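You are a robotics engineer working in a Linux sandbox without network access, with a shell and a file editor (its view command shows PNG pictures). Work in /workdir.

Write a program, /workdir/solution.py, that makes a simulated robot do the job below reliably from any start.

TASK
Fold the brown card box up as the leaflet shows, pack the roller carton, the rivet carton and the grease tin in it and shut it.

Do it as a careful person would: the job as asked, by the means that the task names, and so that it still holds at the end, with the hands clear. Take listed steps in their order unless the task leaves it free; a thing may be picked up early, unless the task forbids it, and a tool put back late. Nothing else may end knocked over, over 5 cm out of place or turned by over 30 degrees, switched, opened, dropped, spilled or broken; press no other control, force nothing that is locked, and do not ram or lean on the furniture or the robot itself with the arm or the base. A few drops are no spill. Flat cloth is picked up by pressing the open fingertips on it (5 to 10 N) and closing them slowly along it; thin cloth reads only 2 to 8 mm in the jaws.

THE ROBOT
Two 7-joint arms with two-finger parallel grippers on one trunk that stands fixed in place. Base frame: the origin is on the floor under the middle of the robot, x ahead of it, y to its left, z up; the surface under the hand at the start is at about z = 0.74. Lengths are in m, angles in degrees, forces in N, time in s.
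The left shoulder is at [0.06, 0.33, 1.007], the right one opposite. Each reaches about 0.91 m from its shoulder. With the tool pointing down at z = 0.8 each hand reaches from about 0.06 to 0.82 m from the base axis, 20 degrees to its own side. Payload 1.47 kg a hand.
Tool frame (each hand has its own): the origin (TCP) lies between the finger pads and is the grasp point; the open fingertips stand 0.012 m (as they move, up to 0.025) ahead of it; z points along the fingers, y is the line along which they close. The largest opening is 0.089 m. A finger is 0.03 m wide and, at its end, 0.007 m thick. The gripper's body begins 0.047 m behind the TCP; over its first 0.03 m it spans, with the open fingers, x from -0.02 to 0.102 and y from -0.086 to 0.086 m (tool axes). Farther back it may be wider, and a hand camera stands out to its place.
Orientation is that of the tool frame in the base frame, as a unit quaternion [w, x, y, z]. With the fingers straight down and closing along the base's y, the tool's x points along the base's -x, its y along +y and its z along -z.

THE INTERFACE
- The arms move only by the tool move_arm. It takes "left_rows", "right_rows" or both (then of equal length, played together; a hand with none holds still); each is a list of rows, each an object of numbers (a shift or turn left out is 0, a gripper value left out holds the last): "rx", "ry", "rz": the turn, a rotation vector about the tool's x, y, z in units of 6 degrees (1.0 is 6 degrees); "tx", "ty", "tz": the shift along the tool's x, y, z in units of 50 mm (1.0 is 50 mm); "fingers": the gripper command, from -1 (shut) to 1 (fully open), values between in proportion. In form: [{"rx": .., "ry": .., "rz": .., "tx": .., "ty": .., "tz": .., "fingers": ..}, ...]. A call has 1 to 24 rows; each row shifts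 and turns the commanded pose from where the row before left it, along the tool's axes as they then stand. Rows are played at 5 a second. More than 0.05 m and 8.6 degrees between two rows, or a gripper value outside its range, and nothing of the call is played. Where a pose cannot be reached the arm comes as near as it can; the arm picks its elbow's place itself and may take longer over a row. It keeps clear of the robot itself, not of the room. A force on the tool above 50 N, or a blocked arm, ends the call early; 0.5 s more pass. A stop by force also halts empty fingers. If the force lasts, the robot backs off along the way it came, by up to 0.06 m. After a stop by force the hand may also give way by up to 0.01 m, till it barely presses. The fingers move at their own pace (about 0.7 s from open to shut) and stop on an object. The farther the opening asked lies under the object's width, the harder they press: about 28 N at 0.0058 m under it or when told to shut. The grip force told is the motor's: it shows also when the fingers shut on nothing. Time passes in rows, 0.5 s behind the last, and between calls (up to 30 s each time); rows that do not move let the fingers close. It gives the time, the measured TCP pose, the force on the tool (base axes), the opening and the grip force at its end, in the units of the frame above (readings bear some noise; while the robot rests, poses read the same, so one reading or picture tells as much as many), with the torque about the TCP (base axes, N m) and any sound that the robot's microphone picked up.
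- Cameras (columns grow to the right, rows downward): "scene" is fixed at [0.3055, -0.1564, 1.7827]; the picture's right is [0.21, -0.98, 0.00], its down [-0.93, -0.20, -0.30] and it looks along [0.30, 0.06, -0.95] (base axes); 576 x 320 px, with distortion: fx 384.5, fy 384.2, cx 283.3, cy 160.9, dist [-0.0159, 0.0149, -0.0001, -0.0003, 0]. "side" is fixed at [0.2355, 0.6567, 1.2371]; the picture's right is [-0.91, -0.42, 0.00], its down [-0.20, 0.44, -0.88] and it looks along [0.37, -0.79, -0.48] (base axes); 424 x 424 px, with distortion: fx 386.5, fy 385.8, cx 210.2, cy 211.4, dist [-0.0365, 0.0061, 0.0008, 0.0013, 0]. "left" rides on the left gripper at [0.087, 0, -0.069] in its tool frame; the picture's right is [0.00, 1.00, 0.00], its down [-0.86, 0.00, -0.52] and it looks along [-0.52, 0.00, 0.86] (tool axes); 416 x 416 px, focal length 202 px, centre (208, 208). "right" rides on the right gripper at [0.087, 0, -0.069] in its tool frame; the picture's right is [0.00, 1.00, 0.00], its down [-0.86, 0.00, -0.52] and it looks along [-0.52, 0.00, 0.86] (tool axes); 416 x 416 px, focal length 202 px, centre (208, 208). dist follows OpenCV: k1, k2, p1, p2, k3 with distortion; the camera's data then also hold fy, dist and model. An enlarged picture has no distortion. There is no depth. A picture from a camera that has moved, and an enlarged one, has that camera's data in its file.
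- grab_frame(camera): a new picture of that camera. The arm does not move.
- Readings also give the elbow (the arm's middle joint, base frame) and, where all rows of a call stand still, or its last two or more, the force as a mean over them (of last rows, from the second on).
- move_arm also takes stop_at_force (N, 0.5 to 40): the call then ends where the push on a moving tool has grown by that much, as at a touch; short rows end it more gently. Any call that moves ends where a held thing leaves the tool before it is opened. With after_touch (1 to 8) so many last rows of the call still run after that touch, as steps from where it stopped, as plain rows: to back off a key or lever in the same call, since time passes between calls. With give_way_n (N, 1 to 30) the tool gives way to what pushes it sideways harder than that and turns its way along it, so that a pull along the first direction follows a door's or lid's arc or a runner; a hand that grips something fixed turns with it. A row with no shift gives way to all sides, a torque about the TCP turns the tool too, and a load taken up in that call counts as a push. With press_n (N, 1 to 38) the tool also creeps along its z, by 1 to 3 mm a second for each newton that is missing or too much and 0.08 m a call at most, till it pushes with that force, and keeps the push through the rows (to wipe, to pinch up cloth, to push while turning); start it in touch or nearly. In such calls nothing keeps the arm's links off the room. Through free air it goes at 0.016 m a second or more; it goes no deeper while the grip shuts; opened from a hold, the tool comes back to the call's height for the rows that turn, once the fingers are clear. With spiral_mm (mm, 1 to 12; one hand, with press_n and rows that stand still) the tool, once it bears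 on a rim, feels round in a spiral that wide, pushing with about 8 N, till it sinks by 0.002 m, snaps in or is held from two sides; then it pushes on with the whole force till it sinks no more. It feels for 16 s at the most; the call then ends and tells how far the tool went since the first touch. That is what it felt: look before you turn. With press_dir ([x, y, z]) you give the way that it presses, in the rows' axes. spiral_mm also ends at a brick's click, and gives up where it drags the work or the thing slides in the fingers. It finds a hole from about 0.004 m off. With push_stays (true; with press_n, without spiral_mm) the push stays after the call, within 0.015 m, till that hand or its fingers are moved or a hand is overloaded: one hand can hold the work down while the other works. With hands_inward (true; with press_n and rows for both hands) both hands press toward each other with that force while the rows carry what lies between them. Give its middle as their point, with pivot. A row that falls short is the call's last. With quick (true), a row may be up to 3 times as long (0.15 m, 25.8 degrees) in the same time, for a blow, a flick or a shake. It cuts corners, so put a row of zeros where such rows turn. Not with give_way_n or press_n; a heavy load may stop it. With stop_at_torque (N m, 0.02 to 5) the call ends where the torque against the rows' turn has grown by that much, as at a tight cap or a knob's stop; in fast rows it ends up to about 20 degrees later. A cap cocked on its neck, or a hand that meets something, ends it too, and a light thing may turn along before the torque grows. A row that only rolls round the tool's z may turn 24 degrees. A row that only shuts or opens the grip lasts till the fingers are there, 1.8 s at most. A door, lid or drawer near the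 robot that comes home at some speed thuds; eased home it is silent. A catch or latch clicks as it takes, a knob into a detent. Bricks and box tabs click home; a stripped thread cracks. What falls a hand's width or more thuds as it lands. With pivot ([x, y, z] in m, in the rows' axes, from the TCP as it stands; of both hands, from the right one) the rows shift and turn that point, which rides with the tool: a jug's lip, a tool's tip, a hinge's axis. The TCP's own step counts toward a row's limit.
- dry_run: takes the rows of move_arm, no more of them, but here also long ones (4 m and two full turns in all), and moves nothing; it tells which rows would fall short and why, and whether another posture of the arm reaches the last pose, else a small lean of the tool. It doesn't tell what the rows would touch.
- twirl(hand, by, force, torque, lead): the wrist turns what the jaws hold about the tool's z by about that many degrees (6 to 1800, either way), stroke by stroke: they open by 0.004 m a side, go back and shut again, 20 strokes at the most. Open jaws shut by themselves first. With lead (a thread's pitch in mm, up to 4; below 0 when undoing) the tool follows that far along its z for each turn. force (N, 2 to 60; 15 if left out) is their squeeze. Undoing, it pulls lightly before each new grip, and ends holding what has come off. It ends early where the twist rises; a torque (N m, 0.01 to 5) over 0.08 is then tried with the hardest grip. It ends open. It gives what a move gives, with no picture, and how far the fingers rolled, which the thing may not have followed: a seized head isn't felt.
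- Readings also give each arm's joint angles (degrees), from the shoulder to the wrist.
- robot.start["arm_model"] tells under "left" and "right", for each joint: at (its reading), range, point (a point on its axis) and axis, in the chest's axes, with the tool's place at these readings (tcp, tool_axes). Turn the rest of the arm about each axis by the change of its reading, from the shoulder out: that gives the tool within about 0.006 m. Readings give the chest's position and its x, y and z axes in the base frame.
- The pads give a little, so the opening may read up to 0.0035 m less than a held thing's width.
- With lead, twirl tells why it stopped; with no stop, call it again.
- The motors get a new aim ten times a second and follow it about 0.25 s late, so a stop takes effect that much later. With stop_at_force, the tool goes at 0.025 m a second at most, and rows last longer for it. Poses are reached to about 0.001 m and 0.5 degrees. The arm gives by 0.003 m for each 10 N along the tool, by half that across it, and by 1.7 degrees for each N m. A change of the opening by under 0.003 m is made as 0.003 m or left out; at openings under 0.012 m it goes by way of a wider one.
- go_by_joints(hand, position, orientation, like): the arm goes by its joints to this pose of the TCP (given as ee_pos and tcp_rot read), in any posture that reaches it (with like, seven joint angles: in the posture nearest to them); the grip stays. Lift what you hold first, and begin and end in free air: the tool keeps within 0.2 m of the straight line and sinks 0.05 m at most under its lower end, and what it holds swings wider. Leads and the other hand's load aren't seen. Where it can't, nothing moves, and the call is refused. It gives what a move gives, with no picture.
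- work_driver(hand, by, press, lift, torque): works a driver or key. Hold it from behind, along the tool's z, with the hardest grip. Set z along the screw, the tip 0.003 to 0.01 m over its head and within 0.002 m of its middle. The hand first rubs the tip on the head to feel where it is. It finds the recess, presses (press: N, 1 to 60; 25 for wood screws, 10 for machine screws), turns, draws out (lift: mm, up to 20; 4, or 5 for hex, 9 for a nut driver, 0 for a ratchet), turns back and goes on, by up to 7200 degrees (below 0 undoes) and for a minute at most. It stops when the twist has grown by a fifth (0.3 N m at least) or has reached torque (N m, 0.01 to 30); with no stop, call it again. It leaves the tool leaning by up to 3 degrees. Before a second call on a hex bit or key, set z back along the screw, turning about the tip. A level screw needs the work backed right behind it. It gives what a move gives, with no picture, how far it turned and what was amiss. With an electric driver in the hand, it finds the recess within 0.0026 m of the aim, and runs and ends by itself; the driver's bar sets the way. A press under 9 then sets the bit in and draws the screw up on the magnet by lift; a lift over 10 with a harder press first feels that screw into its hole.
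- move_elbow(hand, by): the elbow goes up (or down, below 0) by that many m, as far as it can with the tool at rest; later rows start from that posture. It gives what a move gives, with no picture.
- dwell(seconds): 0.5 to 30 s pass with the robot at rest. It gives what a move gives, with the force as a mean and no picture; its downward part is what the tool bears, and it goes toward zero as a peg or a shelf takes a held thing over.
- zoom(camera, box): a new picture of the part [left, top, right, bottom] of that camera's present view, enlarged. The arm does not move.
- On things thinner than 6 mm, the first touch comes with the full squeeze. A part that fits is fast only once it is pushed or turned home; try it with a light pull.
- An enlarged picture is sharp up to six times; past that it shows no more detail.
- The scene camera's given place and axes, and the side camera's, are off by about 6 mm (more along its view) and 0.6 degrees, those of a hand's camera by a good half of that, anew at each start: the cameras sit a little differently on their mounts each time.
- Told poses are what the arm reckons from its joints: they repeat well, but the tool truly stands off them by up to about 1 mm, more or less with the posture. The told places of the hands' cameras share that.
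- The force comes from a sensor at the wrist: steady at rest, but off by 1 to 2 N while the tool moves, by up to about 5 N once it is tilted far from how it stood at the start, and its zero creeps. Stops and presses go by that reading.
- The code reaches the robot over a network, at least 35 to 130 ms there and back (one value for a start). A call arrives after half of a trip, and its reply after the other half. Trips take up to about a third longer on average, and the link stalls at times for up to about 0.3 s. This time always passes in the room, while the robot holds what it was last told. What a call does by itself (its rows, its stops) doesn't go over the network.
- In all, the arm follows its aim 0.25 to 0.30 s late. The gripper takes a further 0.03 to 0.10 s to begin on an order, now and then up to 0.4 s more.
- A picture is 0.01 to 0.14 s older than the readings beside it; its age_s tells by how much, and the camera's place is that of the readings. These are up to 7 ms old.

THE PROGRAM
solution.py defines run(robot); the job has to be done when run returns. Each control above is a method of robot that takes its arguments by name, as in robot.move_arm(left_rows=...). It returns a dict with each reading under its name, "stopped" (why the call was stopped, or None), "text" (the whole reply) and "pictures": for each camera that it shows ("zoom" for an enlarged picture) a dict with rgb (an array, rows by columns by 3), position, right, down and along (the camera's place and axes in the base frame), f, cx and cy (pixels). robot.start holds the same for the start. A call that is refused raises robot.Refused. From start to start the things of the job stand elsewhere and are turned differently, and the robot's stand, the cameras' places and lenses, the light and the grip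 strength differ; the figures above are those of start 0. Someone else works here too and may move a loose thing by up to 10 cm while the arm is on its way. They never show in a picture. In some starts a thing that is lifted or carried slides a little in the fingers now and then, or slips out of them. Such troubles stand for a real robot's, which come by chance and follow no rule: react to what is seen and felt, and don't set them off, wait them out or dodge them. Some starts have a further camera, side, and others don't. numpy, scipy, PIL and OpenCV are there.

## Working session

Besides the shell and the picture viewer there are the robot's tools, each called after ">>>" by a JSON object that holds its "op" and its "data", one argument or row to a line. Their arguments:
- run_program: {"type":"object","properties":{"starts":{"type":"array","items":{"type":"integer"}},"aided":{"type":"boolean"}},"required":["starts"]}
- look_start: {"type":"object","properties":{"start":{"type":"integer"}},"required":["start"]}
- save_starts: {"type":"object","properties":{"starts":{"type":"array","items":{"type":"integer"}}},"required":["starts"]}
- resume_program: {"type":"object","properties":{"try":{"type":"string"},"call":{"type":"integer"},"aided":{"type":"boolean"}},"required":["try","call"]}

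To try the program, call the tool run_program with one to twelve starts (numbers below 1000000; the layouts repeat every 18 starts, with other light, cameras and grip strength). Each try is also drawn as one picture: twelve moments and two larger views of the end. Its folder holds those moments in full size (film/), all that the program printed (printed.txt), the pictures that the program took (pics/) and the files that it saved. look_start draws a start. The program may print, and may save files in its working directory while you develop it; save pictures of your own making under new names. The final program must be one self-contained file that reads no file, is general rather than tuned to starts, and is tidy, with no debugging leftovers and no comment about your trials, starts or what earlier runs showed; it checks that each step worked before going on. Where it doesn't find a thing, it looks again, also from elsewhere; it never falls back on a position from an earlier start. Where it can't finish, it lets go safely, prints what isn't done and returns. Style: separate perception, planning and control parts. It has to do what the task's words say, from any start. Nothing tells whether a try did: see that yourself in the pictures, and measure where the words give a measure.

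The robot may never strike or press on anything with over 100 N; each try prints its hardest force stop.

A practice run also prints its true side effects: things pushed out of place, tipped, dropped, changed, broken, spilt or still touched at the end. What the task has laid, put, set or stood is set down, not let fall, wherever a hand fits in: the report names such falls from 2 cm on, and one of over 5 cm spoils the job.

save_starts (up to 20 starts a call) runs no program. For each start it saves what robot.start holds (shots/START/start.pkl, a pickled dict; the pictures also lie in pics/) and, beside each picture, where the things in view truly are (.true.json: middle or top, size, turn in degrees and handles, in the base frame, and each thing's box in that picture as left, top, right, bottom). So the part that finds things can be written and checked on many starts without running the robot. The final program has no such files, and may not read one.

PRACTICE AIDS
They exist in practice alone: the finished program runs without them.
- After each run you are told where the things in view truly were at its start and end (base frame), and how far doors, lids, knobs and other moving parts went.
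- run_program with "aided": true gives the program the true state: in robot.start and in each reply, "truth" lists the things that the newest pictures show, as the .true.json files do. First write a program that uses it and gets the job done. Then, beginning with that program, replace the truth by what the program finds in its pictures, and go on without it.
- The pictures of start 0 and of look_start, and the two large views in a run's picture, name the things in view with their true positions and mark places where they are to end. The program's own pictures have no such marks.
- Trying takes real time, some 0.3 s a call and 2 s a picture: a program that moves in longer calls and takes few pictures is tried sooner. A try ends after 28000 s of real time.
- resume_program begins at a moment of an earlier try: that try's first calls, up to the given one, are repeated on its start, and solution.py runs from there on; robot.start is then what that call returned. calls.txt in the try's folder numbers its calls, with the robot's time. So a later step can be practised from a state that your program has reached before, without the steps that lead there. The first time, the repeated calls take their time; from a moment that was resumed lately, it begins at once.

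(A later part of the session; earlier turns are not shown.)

>>> {"op": "run_program", "data": {
  "starts": [246,247,233,234,235,236,237,238,239]
}}

```text
start 246: the program ran to its end; ended at 1092 s after 599 calls; force stops 0; side effects: none; picture: runs/063_start246/film.png
truly, at the start (base frame, m): brown card box middle [0.614, -0.085, 0.741], turned 179.0 degrees; roller carton middle [0.6, 0.165, 0.75], turned -119.0 degrees; brown card box inside top [0.614, -0.087, 0.743], turned 179.0 degrees; rivet carton middle [0.769, 0.136, 0.748], turned 139.0 degrees; grease tin middle [0.505, -0.524, 0.748], turned -43.0 degrees; brown card box right back ear middle [0.499, -0.2, 0.741], turned to 0.0 degrees (shut 90.0, open 0.0); brown card box right front ear middle [0.504, 0.035, 0.741], turned to -0.0 degrees (shut 90.0, open 0.0); brown card box right lid wing middle [0.506, -0.318, 0.741], turned to 0.0 degrees (shut 90.0, open 0.0); brown card box right side middle [0.501, -0.083, 0.741], turned to 0.0 degrees (shut 90.0, open 0.0); brown card box inner wall middle [0.618, 0.092, 0.741], turned to -0.0 degrees (shut 90.0, open 0.0); brown card box wall top middle [0.618, 0.063, 0.741], turned to -0.0 degrees (shut 90.0, open 0.0); brown card box front wall middle [0.617, 0.033, 0.741], turned to -0.0 degrees (shut 90.0, open 0.0); brown card box back wall middle [0.612, -0.203, 0.741], turned to -0.0 degrees (shut 90.0, open 0.0); brown card box lid middle [0.609, -0.316, 0.741], turned to 0.0 degrees (shut 90.0, open 0.0); brown card box lid flap middle [0.607, -0.425, 0.741], turned to 0.0 degrees (shut 90.0, open 0.0); brown card box left front ear middle [0.73, 0.03, 0.741], turned to -0.0 degrees (shut 90.0, open 0.0)
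truly, at the end (base frame, m): brown card box middle [0.585, 0.059, 0.741], turned -180.0 degrees; roller carton middle [0.56, 0.016, 0.753], turned -180.0 degrees; brown card box inside top [0.585, 0.057, 0.743], turned -180.0 degrees; rivet carton middle [0.55, 0.089, 0.751], turned 180.0 degrees; grease tin middle [0.627, 0.078, 0.751], turned -43.0 degrees; brown card box wall top middle [0.584, 0.148, 0.795], turned to 84.7 degrees (shut 90.0, open 0.0); brown card box lid flap middle [0.584, 0.139, 0.773], turned to 87.5 degrees (shut 90.0, open 0.0); brown card box front wall middle [0.584, 0.151, 0.768], turned to 89.5 degrees (shut 90.0, open 0.0); brown card box inner wall middle [0.584, 0.144, 0.769], turned to 94.5 degrees (shut 90.0, open 0.0); brown card box lid middle [0.585, 0.052, 0.795], turned to 92.2 degrees (shut 90.0, open 0.0); brown card box left front ear middle [0.641, 0.148, 0.768], turned to 89.6 degrees (shut 90.0, open 0.0); brown card box right front ear middle [0.527, 0.147, 0.768], turned to 89.6 degrees (shut 90.0, open 0.0); brown card box left lid wing middle [0.664, 0.056, 0.774], turned to 98.4 degrees (shut 90.0, open 0.0); leaflet middle [0.833, -0.149, 0.887], turned -91.0 degrees; brown card box right lid wing middle [0.505, 0.055, 0.774], turned to 95.6 degrees (shut 90.0, open 0.0); brown card box back wall middle [0.585, -0.034, 0.768], turned to 87.6 degrees (shut 90.0, open 0.0)
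truly, parts that move: brown card box right back ear turns from 90 (shut) to 0 (open) degrees: 0 at the start, -28 to 152.1 on the way, 88.6 at the end; brown card box right front ear turns from 90 (shut) to 0 (open) degrees: -0 at the start, -28.1 to 153.2 on the way, 89.6 at the end; brown card box right lid wing turns from 90 (shut) to 0 (open) degrees: 0 at the start, 0 to 159.6 on the way, 95.6 at the end; brown card box right side turns from 90 (shut) to 0 (open) degrees: 0 at the start, -0.2 to 146.9 on the way, 89.5 at the end; brown card box inner wall turns from 90 (shut) to 0 (open) degrees: -0 at the start, -1.3 to 108.9 on the way, 94.5 at the end; brown card box wall top turns from 90 (shut) to 0 (open) degrees: -0 at the start, -0 to 152.8 on the way, 84.7 at the end; brown card box front wall turns from 90 (shut) to 0 (open) degrees: -0 at the start, -0.1 to 90.1 on the way, 89.5 at the end; brown card box back wall turns from 90 (shut) to 0 (open) degrees: -0 at the start, -0.3 to 87.6 on the way, 87.6 at the end
fold the far side: it slipped out of the fingers
The box is folded, packed and shut.

start 247: the program ran to its end; ended at 1056 s after 605 calls; force stops 0; side effects: none; picture: runs/063_start247/film.png
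truly, at the start (base frame, m): brown card box middle [0.482, -0.108, 0.741], turned 175.0 degrees; roller carton middle [0.381, 0.12, 0.75], turned -74.0 degrees; brown card box inside top [0.481, -0.11, 0.743], turned 175.0 degrees; rivet carton middle [0.635, 0.121, 0.748], turned 140.0 degrees; grease tin middle [0.401, -0.562, 0.748], turned 168.0 degrees; brown card box inner wall middle [0.498, 0.069, 0.741], turned to -0.0 degrees (shut 90.0, open 0.0); brown card box wall top middle [0.495, 0.039, 0.741], turned to -0.0 degrees (shut 90.0, open 0.0); brown card box front wall middle [0.492, 0.009, 0.741], turned to -0.0 degrees (shut 90.0, open 0.0); brown card box right front ear middle [0.38, 0.019, 0.741], turned to -0.0 degrees (shut 90.0, open 0.0); brown card box left front ear middle [0.605, -0.001, 0.741], turned to -0.0 degrees (shut 90.0, open 0.0); brown card box right lid wing middle [0.358, -0.333, 0.741], turned to 0.0 degrees (shut 90.0, open 0.0); brown card box right back ear middle [0.358, -0.215, 0.741], turned to 0.0 degrees (shut 90.0, open 0.0); brown card box right side middle [0.369, -0.098, 0.741], turned to 0.0 degrees (shut 90.0, open 0.0); brown card box lid middle [0.461, -0.339, 0.741], turned to 0.0 degrees (shut 90.0, open 0.0); brown card box back wall middle [0.471, -0.226, 0.741], turned to -0.0 degrees (shut 90.0, open 0.0); brown card box left side middle [0.594, -0.119, 0.741], turned to 0.0 degrees (shut 90.0, open 0.0)
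truly, at the end (base frame, m): brown card box middle [0.49, -0.017, 0.741], turned -178.0 degrees; roller carton middle [0.467, -0.059, 0.753], turned 2.0 degrees; brown card box inside top [0.49, -0.019, 0.743], turned -178.0 degrees; rivet carton middle [0.456, 0.014, 0.751], turned -178.0 degrees; grease tin middle [0.531, 0.003, 0.751], turned 170.0 degrees; brown card box wall top middle [0.487, 0.071, 0.795], turned to 85.8 degrees (shut 90.0, open 0.0); brown card box lid flap middle [0.487, 0.063, 0.771], turned to 86.9 degrees (shut 90.0, open 0.0); brown card box front wall middle [0.487, 0.074, 0.768], turned to 89.5 degrees (shut 90.0, open 0.0); brown card box inner wall middle [0.487, 0.067, 0.769], turned to 93.5 degrees (shut 90.0, open 0.0); brown card box left front ear middle [0.544, 0.073, 0.768], turned to 89.6 degrees (shut 90.0, open 0.0); brown card box lid middle [0.49, -0.024, 0.794], turned to 92.9 degrees (shut 90.0, open 0.0); brown card box right front ear middle [0.43, 0.069, 0.768], turned to 89.6 degrees (shut 90.0, open 0.0); brown card box left lid wing middle [0.57, -0.018, 0.773], turned to 97.2 degrees (shut 90.0, open 0.0); brown card box right lid wing middle [0.411, -0.024, 0.773], turned to 96.3 degrees (shut 90.0, open 0.0); brown card box left side middle [0.577, -0.014, 0.768], turned to 89.8 degrees (shut 90.0, open 0.0); leaflet middle [0.734, -0.175, 0.887], turned -90.0 degrees
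truly, parts that move: brown card box inner wall turns from 90 (shut) to 0 (open) degrees: -0 at the start, -1.1 to 108.3 on the way, 93.5 at the end; brown card box wall top turns from 90 (shut) to 0 (open) degrees: -0 at the start, -0 to 152.5 on the way, 85.8 at the end; brown card box front wall turns from 90 (shut) to 0 (open) degrees: -0 at the start, -0.1 to 90 on the way, 89.5 at the end; brown card box right front ear turns from 90 (shut) to 0 (open) degrees: -0 at the start, -40.2 to 153.3 on the way, 89.6 at the end; brown card box left front ear turns from 90 (shut) to 0 (open) degrees: -0 at the start, -35.7 to 151 on the way, 89.6 at the end; brown card box right lid wing turns from 90 (shut) to 0 (open) degrees: 0 at the start, 0 to 160.7 on the way, 96.3 at the end; brown card box right back ear turns from 90 (shut) to 0 (open) degrees: 0 at the start, -40.1 to 154.5 on the way, 89.7 at the end; brown card box right side turns from 90 (shut) to 0 (open) degrees: 0 at the start, -0.1 to 149.7 on the way, 89.8 at the end
The box is folded, packed and shut.

start 233: the program ran to its end; ended at 956 s after 563 calls; force stops 0; side effects: none; picture: runs/063_start233/film.png
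truly, at the start (base frame, m): brown card box middle [0.564, 0.074, 0.741], turned 173.0 degrees; roller carton middle [0.493, 0.349, 0.75], turned 32.0 degrees; brown card box inside top [0.564, 0.072, 0.743], turned 173.0 degrees; rivet carton middle [0.677, 0.382, 0.748], turned 156.0 degrees; grease tin middle [0.605, -0.34, 0.748], turned -31.0 degrees; brown card box right back ear middle [0.437, -0.029, 0.741], turned to 0.0 degrees (shut 90.0, open 0.0); brown card box right lid wing middle [0.433, -0.146, 0.741], turned to 0.0 degrees (shut 90.0, open 0.0); brown card box inner wall middle [0.586, 0.25, 0.741], turned to -0.0 degrees (shut 90.0, open 0.0); brown card box back wall middle [0.549, -0.043, 0.741], turned to -0.0 degrees (shut 90.0, open 0.0); brown card box lid middle [0.535, -0.156, 0.741], turned to 0.0 degrees (shut 90.0, open 0.0); brown card box wall top middle [0.582, 0.221, 0.741], turned to -0.0 degrees (shut 90.0, open 0.0); brown card box front wall middle [0.578, 0.191, 0.741], turned to -0.0 degrees (shut 90.0, open 0.0); brown card box right front ear middle [0.466, 0.205, 0.741], turned to -0.0 degrees (shut 90.0, open 0.0); brown card box right side middle [0.452, 0.088, 0.741], turned to -0.0 degrees (shut 90.0, open 0.0); brown card box lid flap middle [0.522, -0.263, 0.741], turned to 0.0 degrees (shut 90.0, open 0.0); brown card box left lid wing middle [0.637, -0.172, 0.741], turned to 0.0 degrees (shut 90.0, open 0.0)
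truly, at the end (base frame, m): brown card box middle [0.547, 0.075, 0.741], turned -179.0 degrees; roller carton middle [0.522, 0.036, 0.753], turned 1.0 degrees; brown card box inside top [0.547, 0.074, 0.743], turned -179.0 degrees; rivet carton middle [0.514, 0.108, 0.751], turned -179.0 degrees; grease tin middle [0.591, 0.094, 0.751], turned -1.0 degrees; brown card box wall top middle [0.546, 0.164, 0.795], turned to 84.1 degrees (shut 90.0, open 0.0); brown card box lid flap middle [0.546, 0.156, 0.774], turned to 87.7 degrees (shut 90.0, open 0.0); brown card box front wall middle [0.546, 0.167, 0.768], turned to 89.5 degrees (shut 90.0, open 0.0); brown card box inner wall middle [0.546, 0.16, 0.769], turned to 95.1 degrees (shut 90.0, open 0.0); brown card box lid middle [0.547, 0.068, 0.795], turned to 92.0 degrees (shut 90.0, open 0.0); brown card box left front ear middle [0.603, 0.165, 0.768], turned to 89.6 degrees (shut 90.0, open 0.0); brown card box right front ear middle [0.489, 0.163, 0.768], turned to 89.6 degrees (shut 90.0, open 0.0); brown card box left lid wing middle [0.627, 0.073, 0.774], turned to 97.2 degrees (shut 90.0, open 0.0); brown card box right lid wing middle [0.467, 0.071, 0.774], turned to 94.8 degrees (shut 90.0, open 0.0); brown card box left side middle [0.634, 0.077, 0.768], turned to 89.5 degrees (shut 90.0, open 0.0); brown card box right side middle [0.461, 0.074, 0.768], turned to 89.7 degrees (shut 90.0, open 0.0)
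truly, parts that move: brown card box right back ear turns from 90 (shut) to 0 (open) degrees: 0 at the start, -36.8 to 151.2 on the way, 88 at the end; brown card box right lid wing turns from 90 (shut) to 0 (open) degrees: 0 at the start, -3.7 to 159.6 on the way, 94.8 at the end; brown card box inner wall turns from 90 (shut) to 0 (open) degrees: -0 at the start, -1.1 to 105.9 on the way, 95.1 at the end; brown card box back wall turns from 90 (shut) to 0 (open) degrees: -0 at the start, -0.1 to 90.5 on the way, 90.5 at the end; brown card box lid turns from 90 (shut) to 0 (open) degrees: 0 at the start, -0.9 to 92 on the way, 92 at the end; brown card box wall top turns from 90 (shut) to 0 (open) degrees: -0 at the start, -0 to 151.8 on the way, 84.1 at the end; brown card box front wall turns from 90 (shut) to 0 (open) degrees: -0 at the start, -0.1 to 90 on the way, 89.5 at the end; brown card box right front ear turns from 90 (shut) to 0 (open) degrees: -0 at the start, -36.9 to 151.4 on the way, 89.6 at the end
The box is folded, packed and shut.

start 234: the program ran to its end; ended at 1095 s after 611 calls; force stops 0; side effects: none; picture: runs/063_start234/film.png
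truly, at the start (base frame, m): brown card box middle [0.591, -0.059, 0.741], turned -176.0 degrees; roller carton middle [0.48, 0.193, 0.75], turned 129.0 degrees; brown card box inside top [0.591, -0.061, 0.743], turned -176.0 degrees; rivet carton middle [0.772, 0.164, 0.748], turned 171.0 degrees; grease tin middle [0.692, -0.465, 0.748], turned -8.0 degrees; brown card box inner wall middle [0.577, 0.118, 0.741], turned to -0.0 degrees (shut 90.0, open 0.0); brown card box wall top middle [0.58, 0.089, 0.741], turned to -0.0 degrees (shut 90.0, open 0.0); brown card box right back ear middle [0.487, -0.185, 0.741], turned to 0.0 degrees (shut 90.0, open 0.0); brown card box front wall middle [0.582, 0.059, 0.741], turned to -0.0 degrees (shut 90.0, open 0.0); brown card box right front ear middle [0.469, 0.05, 0.741], turned to -0.0 degrees (shut 90.0, open 0.0); brown card box right lid wing middle [0.506, -0.301, 0.741], turned to 0.0 degrees (shut 90.0, open 0.0); brown card box right side middle [0.478, -0.068, 0.741], turned to 0.0 degrees (shut 90.0, open 0.0); brown card box back wall middle [0.599, -0.177, 0.741], turned to -0.0 degrees (shut 90.0, open 0.0); brown card box left front ear middle [0.695, 0.066, 0.741], turned to -0.0 degrees (shut 90.0, open 0.0); brown card box lid middle [0.608, -0.29, 0.741], turned to 0.0 degrees (shut 90.0, open 0.0); brown card box lid flap middle [0.616, -0.398, 0.741], turned to 0.0 degrees (shut 90.0, open 0.0)
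truly, at the end (base frame, m): brown card box middle [0.588, 0.073, 0.741], turned -180.0 degrees; roller carton middle [0.563, 0.032, 0.753], turned -180.0 degrees; brown card box inside top [0.588, 0.071, 0.743], turned -180.0 degrees; rivet carton middle [0.553, 0.105, 0.751], turned -179.0 degrees; grease tin middle [0.63, 0.092, 0.751], turned -8.0 degrees; brown card box wall top middle [0.587, 0.162, 0.795], turned to 86.2 degrees (shut 90.0, open 0.0); brown card box lid flap middle [0.587, 0.153, 0.771], turned to 87.0 degrees (shut 90.0, open 0.0); brown card box front wall middle [0.587, 0.165, 0.768], turned to 89.5 degrees (shut 90.0, open 0.0); brown card box inner wall middle [0.587, 0.158, 0.769], turned to 93.1 degrees (shut 90.0, open 0.0); brown card box lid middle [0.588, 0.066, 0.794], turned to 92.8 degrees (shut 90.0, open 0.0); brown card box right front ear middle [0.53, 0.161, 0.768], turned to 89.6 degrees (shut 90.0, open 0.0); brown card box left front ear middle [0.644, 0.162, 0.768], turned to 89.6 degrees (shut 90.0, open 0.0); leaflet middle [0.832, -0.14, 0.887], turned -90.0 degrees; brown card box right lid wing middle [0.508, 0.069, 0.773], turned to 95.9 degrees (shut 90.0, open 0.0); brown card box left lid wing middle [0.667, 0.07, 0.773], turned to 97.0 degrees (shut 90.0, open 0.0); brown card box back wall middle [0.588, -0.02, 0.768], turned to 87.7 degrees (shut 90.0, open 0.0)
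truly, parts that move: brown card box inner wall turns from 90 (shut) to 0 (open) degrees: -0 at the start, -0.8 to 109.2 on the way, 93.1 at the end; brown card box wall top turns from 90 (shut) to 0 (open) degrees: -0 at the start, -0 to 152.8 on the way, 86.2 at the end; brown card box right back ear turns from 90 (shut) to 0 (open) degrees: 0 at the start, -39.4 to 151.8 on the way, 88.1 at the end; brown card box front wall turns from 90 (shut) to 0 (open) degrees: -0 at the start, -0.1 to 90 on the way, 89.5 at the end; brown card box right front ear turns from 90 (shut) to 0 (open) degrees: -0 at the start, -39.4 to 154 on the way, 89.6 at the end; brown card box right lid wing turns from 90 (shut) to 0 (open) degrees: 0 at the start, 0 to 160.1 on the way, 95.9 at the end; brown card box right side turns from 90 (shut) to 0 (open) degrees: 0 at the start, -0.2 to 149.5 on the way, 89.9 at the end; brown card box back wall turns from 90 (shut) to 0 (open) degrees: -0 at the start, -0.3 to 87.7 on the way, 87.7 at the end
fold the far side: the grip on the roller carton missed
fold the far side: the roller carton has been moved
The box is folded, packed and shut.

start 235: the program ran to its end; ended at 1048 s after 600 calls; force stops 0; side effects: none; picture: runs/063_start235/film.png
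truly, at the start (base frame, m): brown card box middle [0.563, -0.026, 0.741], turned 170.0 degrees; roller carton middle [0.571, 0.241, 0.75], turned -168.0 degrees; brown card box inside top [0.563, -0.028, 0.743], turned 170.0 degrees; rivet carton middle [0.468, 0.246, 0.748], turned -22.0 degrees; grease tin middle [0.745, -0.481, 0.748], turned 49.0 degrees; brown card box right back ear middle [0.431, -0.122, 0.741], turned to 0.0 degrees (shut 90.0, open 0.0); brown card box right lid wing middle [0.419, -0.239, 0.741], turned to 0.0 degrees (shut 90.0, open 0.0); brown card box back wall middle [0.542, -0.143, 0.741], turned to -0.0 degrees (shut 90.0, open 0.0); brown card box lid middle [0.521, -0.254, 0.741], turned to 0.0 degrees (shut 90.0, open 0.0); brown card box right side middle [0.452, -0.006, 0.741], turned to -0.0 degrees (shut 90.0, open 0.0); brown card box left back ear middle [0.653, -0.162, 0.741], turned to 0.0 degrees (shut 90.0, open 0.0); brown card box lid flap middle [0.502, -0.36, 0.741], turned to 0.0 degrees (shut 90.0, open 0.0); brown card box left lid wing middle [0.622, -0.276, 0.741], turned to 0.0 degrees (shut 90.0, open 0.0); brown card box right front ear middle [0.473, 0.11, 0.741], turned to -0.0 degrees (shut 90.0, open 0.0); brown card box left side middle [0.674, -0.047, 0.741], turned to 0.0 degrees (shut 90.0, open 0.0); brown card box front wall middle [0.584, 0.09, 0.741], turned to -0.0 degrees (shut 90.0, open 0.0)
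truly, at the end (base frame, m): brown card box middle [0.59, 0.067, 0.741], turned 180.0 degrees; roller carton middle [0.565, 0.026, 0.753], turned 180.0 degrees; brown card box inside top [0.59, 0.065, 0.743], turned 180.0 degrees; rivet carton middle [0.558, 0.098, 0.751], turned 0.0 degrees; grease tin middle [0.628, 0.082, 0.751], turned 48.0 degrees; brown card box wall top middle [0.59, 0.155, 0.795], turned to 84.3 degrees (shut 90.0, open 0.0); brown card box lid flap middle [0.59, 0.147, 0.77], turned to 86.7 degrees (shut 90.0, open 0.0); brown card box front wall middle [0.59, 0.159, 0.768], turned to 89.5 degrees (shut 90.0, open 0.0); brown card box inner wall middle [0.59, 0.152, 0.769], turned to 94.9 degrees (shut 90.0, open 0.0); brown card box left front ear middle [0.647, 0.155, 0.768], turned to 89.6 degrees (shut 90.0, open 0.0); brown card box lid middle [0.59, 0.06, 0.793], turned to 93.1 degrees (shut 90.0, open 0.0); brown card box right front ear middle [0.533, 0.156, 0.768], turned to 89.6 degrees (shut 90.0, open 0.0); leaflet middle [0.834, -0.125, 0.887], turned -90.0 degrees; brown card box left lid wing middle [0.669, 0.063, 0.773], turned to 97.1 degrees (shut 90.0, open 0.0); brown card box right lid wing middle [0.51, 0.063, 0.773], turned to 95.4 degrees (shut 90.0, open 0.0); brown card box left side middle [0.676, 0.067, 0.768], turned to 90.3 degrees (shut 90.0, open 0.0)
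truly, parts that move: brown card box right back ear turns from 90 (shut) to 0 (open) degrees: 0 at the start, -31.7 to 151.3 on the way, 88.1 at the end; brown card box right lid wing turns from 90 (shut) to 0 (open) degrees: 0 at the start, 0 to 159.4 on the way, 95.4 at the end; brown card box back wall turns from 90 (shut) to 0 (open) degrees: -0 at the start, -0.2 to 90.5 on the way, 90.5 at the end; brown card box lid turns from 90 (shut) to 0 (open) degrees: 0 at the start, -0.7 to 93.1 on the way, 93.1 at the end; brown card box right side turns from 90 (shut) to 0 (open) degrees: -0 at the start, -0 to 147.7 on the way, 90.4 at the end; brown card box left back ear turns from 90 (shut) to 0 (open) degrees: 0 at the start, -27.9 to 152.7 on the way, 89.2 at the end; brown card box lid flap turns from 90 (shut) to 0 (open) degrees: 0 at the start, 0 to 129.6 on the way, 86.7 at the end; brown card box left lid wing turns from 90 (shut) to 0 (open) degrees: 0 at the start, 0 to 162.5 on the way, 97.1 at the end
The box is folded, packed and shut.

start 236: the program ran to its end; ended at 1032 s after 602 calls; force stops 0; side effects: none; picture: runs/063_start236/film.png
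truly, at the start (base frame, m): brown card box middle [0.586, -0.012, 0.741], turned 162.0 degrees; roller carton middle [0.554, 0.317, 0.75], turned -94.0 degrees; brown card box inside top [0.586, -0.014, 0.743], turned 162.0 degrees; rivet carton middle [0.711, 0.253, 0.748], turned -131.0 degrees; grease tin middle [0.554, -0.423, 0.748], turned 154.0 degrees; brown card box right lid wing middle [0.417, -0.204, 0.741], turned to 0.0 degrees (shut 90.0, open 0.0); brown card box right front ear middle [0.514, 0.134, 0.741], turned to -0.0 degrees (shut 90.0, open 0.0); brown card box lid middle [0.516, -0.232, 0.741], turned to 0.0 degrees (shut 90.0, open 0.0); brown card box right back ear middle [0.443, -0.09, 0.741], turned to 0.0 degrees (shut 90.0, open 0.0); brown card box right side middle [0.479, 0.022, 0.741], turned to 0.0 degrees (shut 90.0, open 0.0); brown card box lid flap middle [0.483, -0.336, 0.741], turned to 0.0 degrees (shut 90.0, open 0.0); brown card box back wall middle [0.55, -0.125, 0.741], turned to -0.0 degrees (shut 90.0, open 0.0); brown card box front wall middle [0.622, 0.101, 0.741], turned to -0.0 degrees (shut 90.0, open 0.0); brown card box wall top middle [0.631, 0.129, 0.741], turned to -0.0 degrees (shut 90.0, open 0.0); brown card box inner wall middle [0.64, 0.157, 0.741], turned to -0.0 degrees (shut 90.0, open 0.0); brown card box left lid wing middle [0.613, -0.267, 0.741], turned to 0.0 degrees (shut 90.0, open 0.0)
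truly, at the end (base frame, m): brown card box middle [0.543, 0.001, 0.741], turned -179.0 degrees; roller carton middle [0.517, -0.04, 0.753], turned -179.0 degrees; brown card box inside top [0.543, -0.001, 0.743], turned -179.0 degrees; rivet carton middle [0.509, 0.032, 0.751], turned -180.0 degrees; grease tin middle [0.584, 0.019, 0.751], turned 153.0 degrees; brown card box wall top middle [0.542, 0.089, 0.795], turned to 83.3 degrees (shut 90.0, open 0.0); brown card box lid flap middle [0.542, 0.081, 0.772], turned to 87.3 degrees (shut 90.0, open 0.0); brown card box front wall middle [0.542, 0.093, 0.768], turned to 89.5 degrees (shut 90.0, open 0.0); brown card box inner wall middle [0.542, 0.085, 0.769], turned to 95.9 degrees (shut 90.0, open 0.0); brown card box lid middle [0.543, -0.006, 0.794], turned to 92.5 degrees (shut 90.0, open 0.0); brown card box left front ear middle [0.599, 0.09, 0.768], turned to 89.6 degrees (shut 90.0, open 0.0); brown card box right front ear middle [0.484, 0.088, 0.768], turned to 89.6 degrees (shut 90.0, open 0.0); brown card box left lid wing middle [0.622, -0.002, 0.774], turned to 98.2 degrees (shut 90.0, open 0.0); brown card box right lid wing middle [0.463, -0.004, 0.774], turned to 95.9 degrees (shut 90.0, open 0.0); brown card box back wall middle [0.544, -0.092, 0.768], turned to 87.6 degrees (shut 90.0, open 0.0); brown card box left side middle [0.629, 0.002, 0.768], turned to 89.8 degrees (shut 90.0, open 0.0)
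truly, parts that move: brown card box right lid wing turns from 90 (shut) to 0 (open) degrees: 0 at the start, -3.6 to 161.4 on the way, 95.9 at the end; brown card box right front ear turns from 90 (shut) to 0 (open) degrees: -0 at the start, -28 to 151.1 on the way, 89.6 at the end; brown card box lid turns from 90 (shut) to 0 (open) degrees: 0 at the start, -0.8 to 92.5 on the way, 92.5 at the end; brown card box right back ear turns from 90 (shut) to 0 (open) degrees: 0 at the start, -28 to 152.5 on the way, 89.2 at the end; brown card box right side turns from 90 (shut) to 0 (open) degrees: 0 at the start, -0.1 to 146.9 on the way, 89.5 at the end; brown card box lid flap turns from 90 (shut) to 0 (open) degrees: 0 at the start, 0 to 132.2 on the way, 87.3 at the end; brown card box back wall turns from 90 (shut) to 0 (open) degrees: -0 at the start, -0.2 to 90.5 on the way, 87.6 at the end; brown card box front wall turns from 90 (shut) to 0 (open) degrees: -0 at the start, -0.1 to 90 on the way, 89.5 at the end
The box is folded, packed and shut.

start 237: the program ran to its end; ended at 1011 s after 592 calls; force stops 0; side effects: none; picture: runs/063_start237/film.png
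truly, at the start (base frame, m): brown card box middle [0.653, 0.03, 0.741], turned 164.0 degrees; roller carton middle [0.587, 0.374, 0.75], turned -108.0 degrees; brown card box inside top [0.653, 0.028, 0.743], turned 164.0 degrees; rivet carton middle [0.758, 0.27, 0.748], turned 171.0 degrees; grease tin middle [0.597, -0.39, 0.748], turned 170.0 degrees; brown card box right lid wing middle [0.49, -0.168, 0.741], turned to 0.0 degrees (shut 90.0, open 0.0); brown card box right back ear middle [0.512, -0.052, 0.741], turned to 0.0 degrees (shut 90.0, open 0.0); brown card box lid middle [0.59, -0.193, 0.741], turned to 0.0 degrees (shut 90.0, open 0.0); brown card box back wall middle [0.621, -0.084, 0.741], turned to -0.0 degrees (shut 90.0, open 0.0); brown card box right side middle [0.544, 0.061, 0.741], turned to 0.0 degrees (shut 90.0, open 0.0); brown card box lid flap middle [0.561, -0.297, 0.741], turned to 0.0 degrees (shut 90.0, open 0.0); brown card box right front ear middle [0.576, 0.174, 0.741], turned to -0.0 degrees (shut 90.0, open 0.0); brown card box left lid wing middle [0.688, -0.224, 0.741], turned to 0.0 degrees (shut 90.0, open 0.0); brown card box left back ear middle [0.73, -0.114, 0.741], turned to 0.0 degrees (shut 90.0, open 0.0); brown card box left side middle [0.762, -0.001, 0.741], turned to 0.0 degrees (shut 90.0, open 0.0); brown card box wall top middle [0.694, 0.173, 0.741], turned to -0.0 degrees (shut 90.0, open 0.0)
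truly, at the end (base frame, m): brown card box middle [0.588, 0.026, 0.741], turned -180.0 degrees; roller carton middle [0.564, -0.016, 0.753], turned -180.0 degrees; brown card box inside top [0.588, 0.024, 0.743], turned -180.0 degrees; rivet carton middle [0.554, 0.057, 0.751], turned 180.0 degrees; grease tin middle [0.63, 0.044, 0.751], turned 124.0 degrees; brown card box wall top middle [0.587, 0.114, 0.795], turned to 84.5 degrees (shut 90.0, open 0.0); brown card box lid flap middle [0.587, 0.106, 0.772], turned to 87.4 degrees (shut 90.0, open 0.0); brown card box front wall middle [0.587, 0.118, 0.768], turned to 89.5 degrees (shut 90.0, open 0.0); brown card box inner wall middle [0.587, 0.11, 0.769], turned to 94.7 degrees (shut 90.0, open 0.0); brown card box lid middle [0.588, 0.019, 0.794], turned to 92.4 degrees (shut 90.0, open 0.0); brown card box left front ear middle [0.645, 0.114, 0.768], turned to 89.6 degrees (shut 90.0, open 0.0); brown card box right front ear middle [0.53, 0.114, 0.768], turned to 89.6 degrees (shut 90.0, open 0.0); brown card box left lid wing middle [0.667, 0.022, 0.774], turned to 97.5 degrees (shut 90.0, open 0.0); brown card box right lid wing middle [0.508, 0.022, 0.774], turned to 95.6 degrees (shut 90.0, open 0.0); brown card box back wall middle [0.588, -0.067, 0.768], turned to 87.6 degrees (shut 90.0, open 0.0); brown card box left side middle [0.674, 0.026, 0.768], turned to 89.9 degrees (shut 90.0, open 0.0)
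truly, parts that move: brown card box right lid wing turns from 90 (shut) to 0 (open) degrees: 0 at the start, -4.2 to 159.7 on the way, 95.6 at the end; brown card box right back ear turns from 90 (shut) to 0 (open) degrees: 0 at the start, -28 to 154.5 on the way, 90 at the end; brown card box lid turns from 90 (shut) to 0 (open) degrees: 0 at the start, -0.7 to 92.4 on the way, 92.4 at the end; brown card box back wall turns from 90 (shut) to 0 (open) degrees: -0 at the start, -0.1 to 87.6 on the way, 87.6 at the end; brown card box right side turns from 90 (shut) to 0 (open) degrees: 0 at the start, -3.1 to 146.9 on the way, 89.8 at the end; brown card box lid flap turns from 90 (shut) to 0 (open) degrees: 0 at the start, 0 to 131.9 on the way, 87.4 at the end; brown card box right front ear turns from 90 (shut) to 0 (open) degrees: -0 at the start, -28.1 to 150.7 on the way, 89.6 at the end; brown card box left lid wing turns from 90 (shut) to 0 (open) degrees: 0 at the start, 0 to 162.8 on the way, 97.5 at the end
The box is folded, packed and shut.

start 238: the program ran to its end; ended at 997 s after 585 calls; force stops 0; side effects: none; picture: runs/063_start238/film.png
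truly, at the start (base frame, m): brown card box middle [0.616, 0.008, 0.741], turned 167.0 degrees; roller carton middle [0.711, 0.331, 0.75], turned -157.0 degrees; brown card box inside top [0.615, 0.006, 0.743], turned 167.0 degrees; rivet carton middle [0.557, 0.284, 0.748], turned 154.0 degrees; grease tin middle [0.635, -0.375, 0.748], turned 122.0 degrees; brown card box right front ear middle [0.531, 0.147, 0.741], turned to -0.0 degrees (shut 90.0, open 0.0); brown card box inner wall middle [0.655, 0.181, 0.741], turned to -0.0 degrees (shut 90.0, open 0.0); brown card box wall top middle [0.648, 0.152, 0.741], turned to -0.0 degrees (shut 90.0, open 0.0); brown card box front wall middle [0.642, 0.123, 0.741], turned to -0.0 degrees (shut 90.0, open 0.0); brown card box right lid wing middle [0.464, -0.199, 0.741], turned to 0.0 degrees (shut 90.0, open 0.0); brown card box right back ear middle [0.48, -0.082, 0.741], turned to 0.0 degrees (shut 90.0, open 0.0); brown card box right side middle [0.505, 0.032, 0.741], turned to -0.0 degrees (shut 90.0, open 0.0); brown card box lid middle [0.565, -0.218, 0.741], turned to 0.0 degrees (shut 90.0, open 0.0); brown card box left front ear middle [0.752, 0.098, 0.741], turned to -0.0 degrees (shut 90.0, open 0.0); brown card box back wall middle [0.59, -0.108, 0.741], turned to -0.0 degrees (shut 90.0, open 0.0); brown card box lid flap middle [0.541, -0.324, 0.741], turned to 0.0 degrees (shut 90.0, open 0.0)
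truly, at the end (base frame, m): brown card box middle [0.588, 0.039, 0.741], turned 180.0 degrees; roller carton middle [0.563, -0.003, 0.753], turned 179.0 degrees; brown card box inside top [0.588, 0.038, 0.743], turned 180.0 degrees; rivet carton middle [0.554, 0.069, 0.751], turned 179.0 degrees; grease tin middle [0.63, 0.058, 0.751], turned 107.0 degrees; brown card box wall top middle [0.589, 0.128, 0.795], turned to 85.5 degrees (shut 90.0, open 0.0); brown card box lid flap middle [0.589, 0.12, 0.773], turned to 87.6 degrees (shut 90.0, open 0.0); brown card box front wall middle [0.589, 0.131, 0.768], turned to 89.5 degrees (shut 90.0, open 0.0); brown card box inner wall middle [0.589, 0.124, 0.769], turned to 93.8 degrees (shut 90.0, open 0.0); brown card box lid middle [0.588, 0.032, 0.795], turned to 92.1 degrees (shut 90.0, open 0.0); brown card box right front ear middle [0.532, 0.128, 0.768], turned to 89.6 degrees (shut 90.0, open 0.0); brown card box left front ear middle [0.646, 0.127, 0.768], turned to 89.6 degrees (shut 90.0, open 0.0); brown card box right lid wing middle [0.509, 0.037, 0.774], turned to 96.3 degrees (shut 90.0, open 0.0); brown card box left lid wing middle [0.667, 0.035, 0.774], turned to 98.3 degrees (shut 90.0, open 0.0); brown card box back wall middle [0.587, -0.053, 0.768], turned to 87.6 degrees (shut 90.0, open 0.0); brown card box right side middle [0.502, 0.04, 0.768], turned to 89.5 degrees (shut 90.0, open 0.0)
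truly, parts that move: brown card box right front ear turns from 90 (shut) to 0 (open) degrees: -0 at the start, -29.3 to 151.3 on the way, 89.6 at the end; brown card box inner wall turns from 90 (shut) to 0 (open) degrees: -0 at the start, -0 to 108.5 on the way, 93.8 at the end; brown card box wall top turns from 90 (shut) to 0 (open) degrees: -0 at the start, -0 to 151.6 on the way, 85.5 at the end; brown card box front wall turns from 90 (shut) to 0 (open) degrees: -0 at the start, -0.1 to 90 on the way, 89.5 at the end; brown card box right lid wing turns from 90 (shut) to 0 (open) degrees: 0 at the start, -4.9 to 160.7 on the way, 96.3 at the end; brown card box right back ear turns from 90 (shut) to 0 (open) degrees: 0 at the start, -29.2 to 154.1 on the way, 90 at the end; brown card box right side turns from 90 (shut) to 0 (open) degrees: -0 at the start, -1.2 to 147.2 on the way, 89.5 at the end; brown card box lid turns from 90 (shut) to 0 (open) degrees: 0 at the start, -0.8 to 92.1 on the way, 92.1 at the end
The box is folded, packed and shut.

start 239: the program ran to its end; ended at 991 s after 561 calls; force stops 0; side effects: none; picture: runs/063_start239/film.png
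truly, at the start (base frame, m): brown card box middle [0.597, 0.117, 0.741], turned -174.0 degrees; roller carton middle [0.753, 0.33, 0.75], turned -77.0 degrees; brown card box inside top [0.598, 0.116, 0.743], turned -174.0 degrees; rivet carton middle [0.657, 0.366, 0.748], turned -15.0 degrees; grease tin middle [0.74, -0.352, 0.748], turned -153.0 degrees; brown card box right lid wing middle [0.52, -0.127, 0.741], turned to 0.0 degrees (shut 90.0, open 0.0); brown card box right back ear middle [0.498, -0.012, 0.741], turned to 0.0 degrees (shut 90.0, open 0.0); brown card box lid middle [0.622, -0.113, 0.741], turned to 0.0 degrees (shut 90.0, open 0.0); brown card box back wall middle [0.61, 0.0, 0.741], turned to -0.0 degrees (shut 90.0, open 0.0); brown card box right side middle [0.485, 0.105, 0.741], turned to 0.0 degrees (shut 90.0, open 0.0); brown card box right front ear middle [0.473, 0.222, 0.741], turned to -0.0 degrees (shut 90.0, open 0.0); brown card box lid flap middle [0.634, -0.22, 0.741], turned to 0.0 degrees (shut 90.0, open 0.0); brown card box front wall middle [0.585, 0.235, 0.741], turned to -0.0 degrees (shut 90.0, open 0.0); brown card box wall top middle [0.582, 0.265, 0.741], turned to -0.0 degrees (shut 90.0, open 0.0); brown card box left lid wing middle [0.725, -0.105, 0.741], turned to 0.0 degrees (shut 90.0, open 0.0); brown card box inner wall middle [0.579, 0.294, 0.741], turned to -0.0 degrees (shut 90.0, open 0.0)
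truly, at the end (base frame, m): brown card box middle [0.535, 0.012, 0.741], turned 180.0 degrees; roller carton middle [0.513, -0.021, 0.753], turned -1.0 degrees; brown card box inside top [0.535, 0.01, 0.743], turned 180.0 degrees; rivet carton middle [0.501, 0.046, 0.751], turned 0.0 degrees; grease tin middle [0.575, 0.032, 0.751], turned -153.0 degrees; brown card box wall top middle [0.536, 0.101, 0.795], turned to 86.8 degrees (shut 90.0, open 0.0); brown card box lid flap middle [0.536, 0.092, 0.773], turned to 87.4 degrees (shut 90.0, open 0.0); brown card box front wall middle [0.536, 0.104, 0.768], turned to 89.5 degrees (shut 90.0, open 0.0); brown card box inner wall middle [0.536, 0.097, 0.769], turned to 92.4 degrees (shut 90.0, open 0.0); brown card box lid middle [0.535, 0.005, 0.795], turned to 92.3 degrees (shut 90.0, open 0.0); brown card box left front ear middle [0.593, 0.1, 0.768], turned to 89.6 degrees (shut 90.0, open 0.0); brown card box right front ear middle [0.478, 0.101, 0.768], turned to 89.6 degrees (shut 90.0, open 0.0); brown card box left lid wing middle [0.614, 0.008, 0.774], turned to 97.7 degrees (shut 90.0, open 0.0); brown card box right lid wing middle [0.455, 0.009, 0.774], turned to 96.4 degrees (shut 90.0, open 0.0); brown card box left side middle [0.622, 0.011, 0.768], turned to 89.5 degrees (shut 90.0, open 0.0); brown card box right side middle [0.448, 0.013, 0.768], turned to 89.9 degrees (shut 90.0, open 0.0)
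truly, parts that move: brown card box right lid wing turns from 90 (shut) to 0 (open) degrees: 0 at the start, -0.2 to 161 on the way, 96.4 at the end; brown card box right back ear turns from 90 (shut) to 0 (open) degrees: 0 at the start, -41.1 to 151.1 on the way, 87.8 at the end; brown card box lid turns from 90 (shut) to 0 (open) degrees: 0 at the start, -0.7 to 92.3 on the way, 92.3 at the end; brown card box back wall turns from 90 (shut) to 0 (open) degrees: -0 at the start, -0.2 to 90.5 on the way, 90.5 at the end; brown card box right side turns from 90 (shut) to 0 (open) degrees: 0 at the start, -0.2 to 150 on the way, 89.9 at the end; brown card box right front ear turns from 90 (shut) to 0 (open) degrees: -0 at the start, -41.2 to 150.6 on the way, 89.6 at the end; brown card box lid flap turns from 90 (shut) to 0 (open) degrees: 0 at the start, 0 to 131.1 on the way, 87.4 at the end; brown card box front wall turns from 90 (shut) to 0 (open) degrees: -0 at the start, -0.1 to 89.9 on the way, 89.5 at the end
The box is folded, packed and shut.
```

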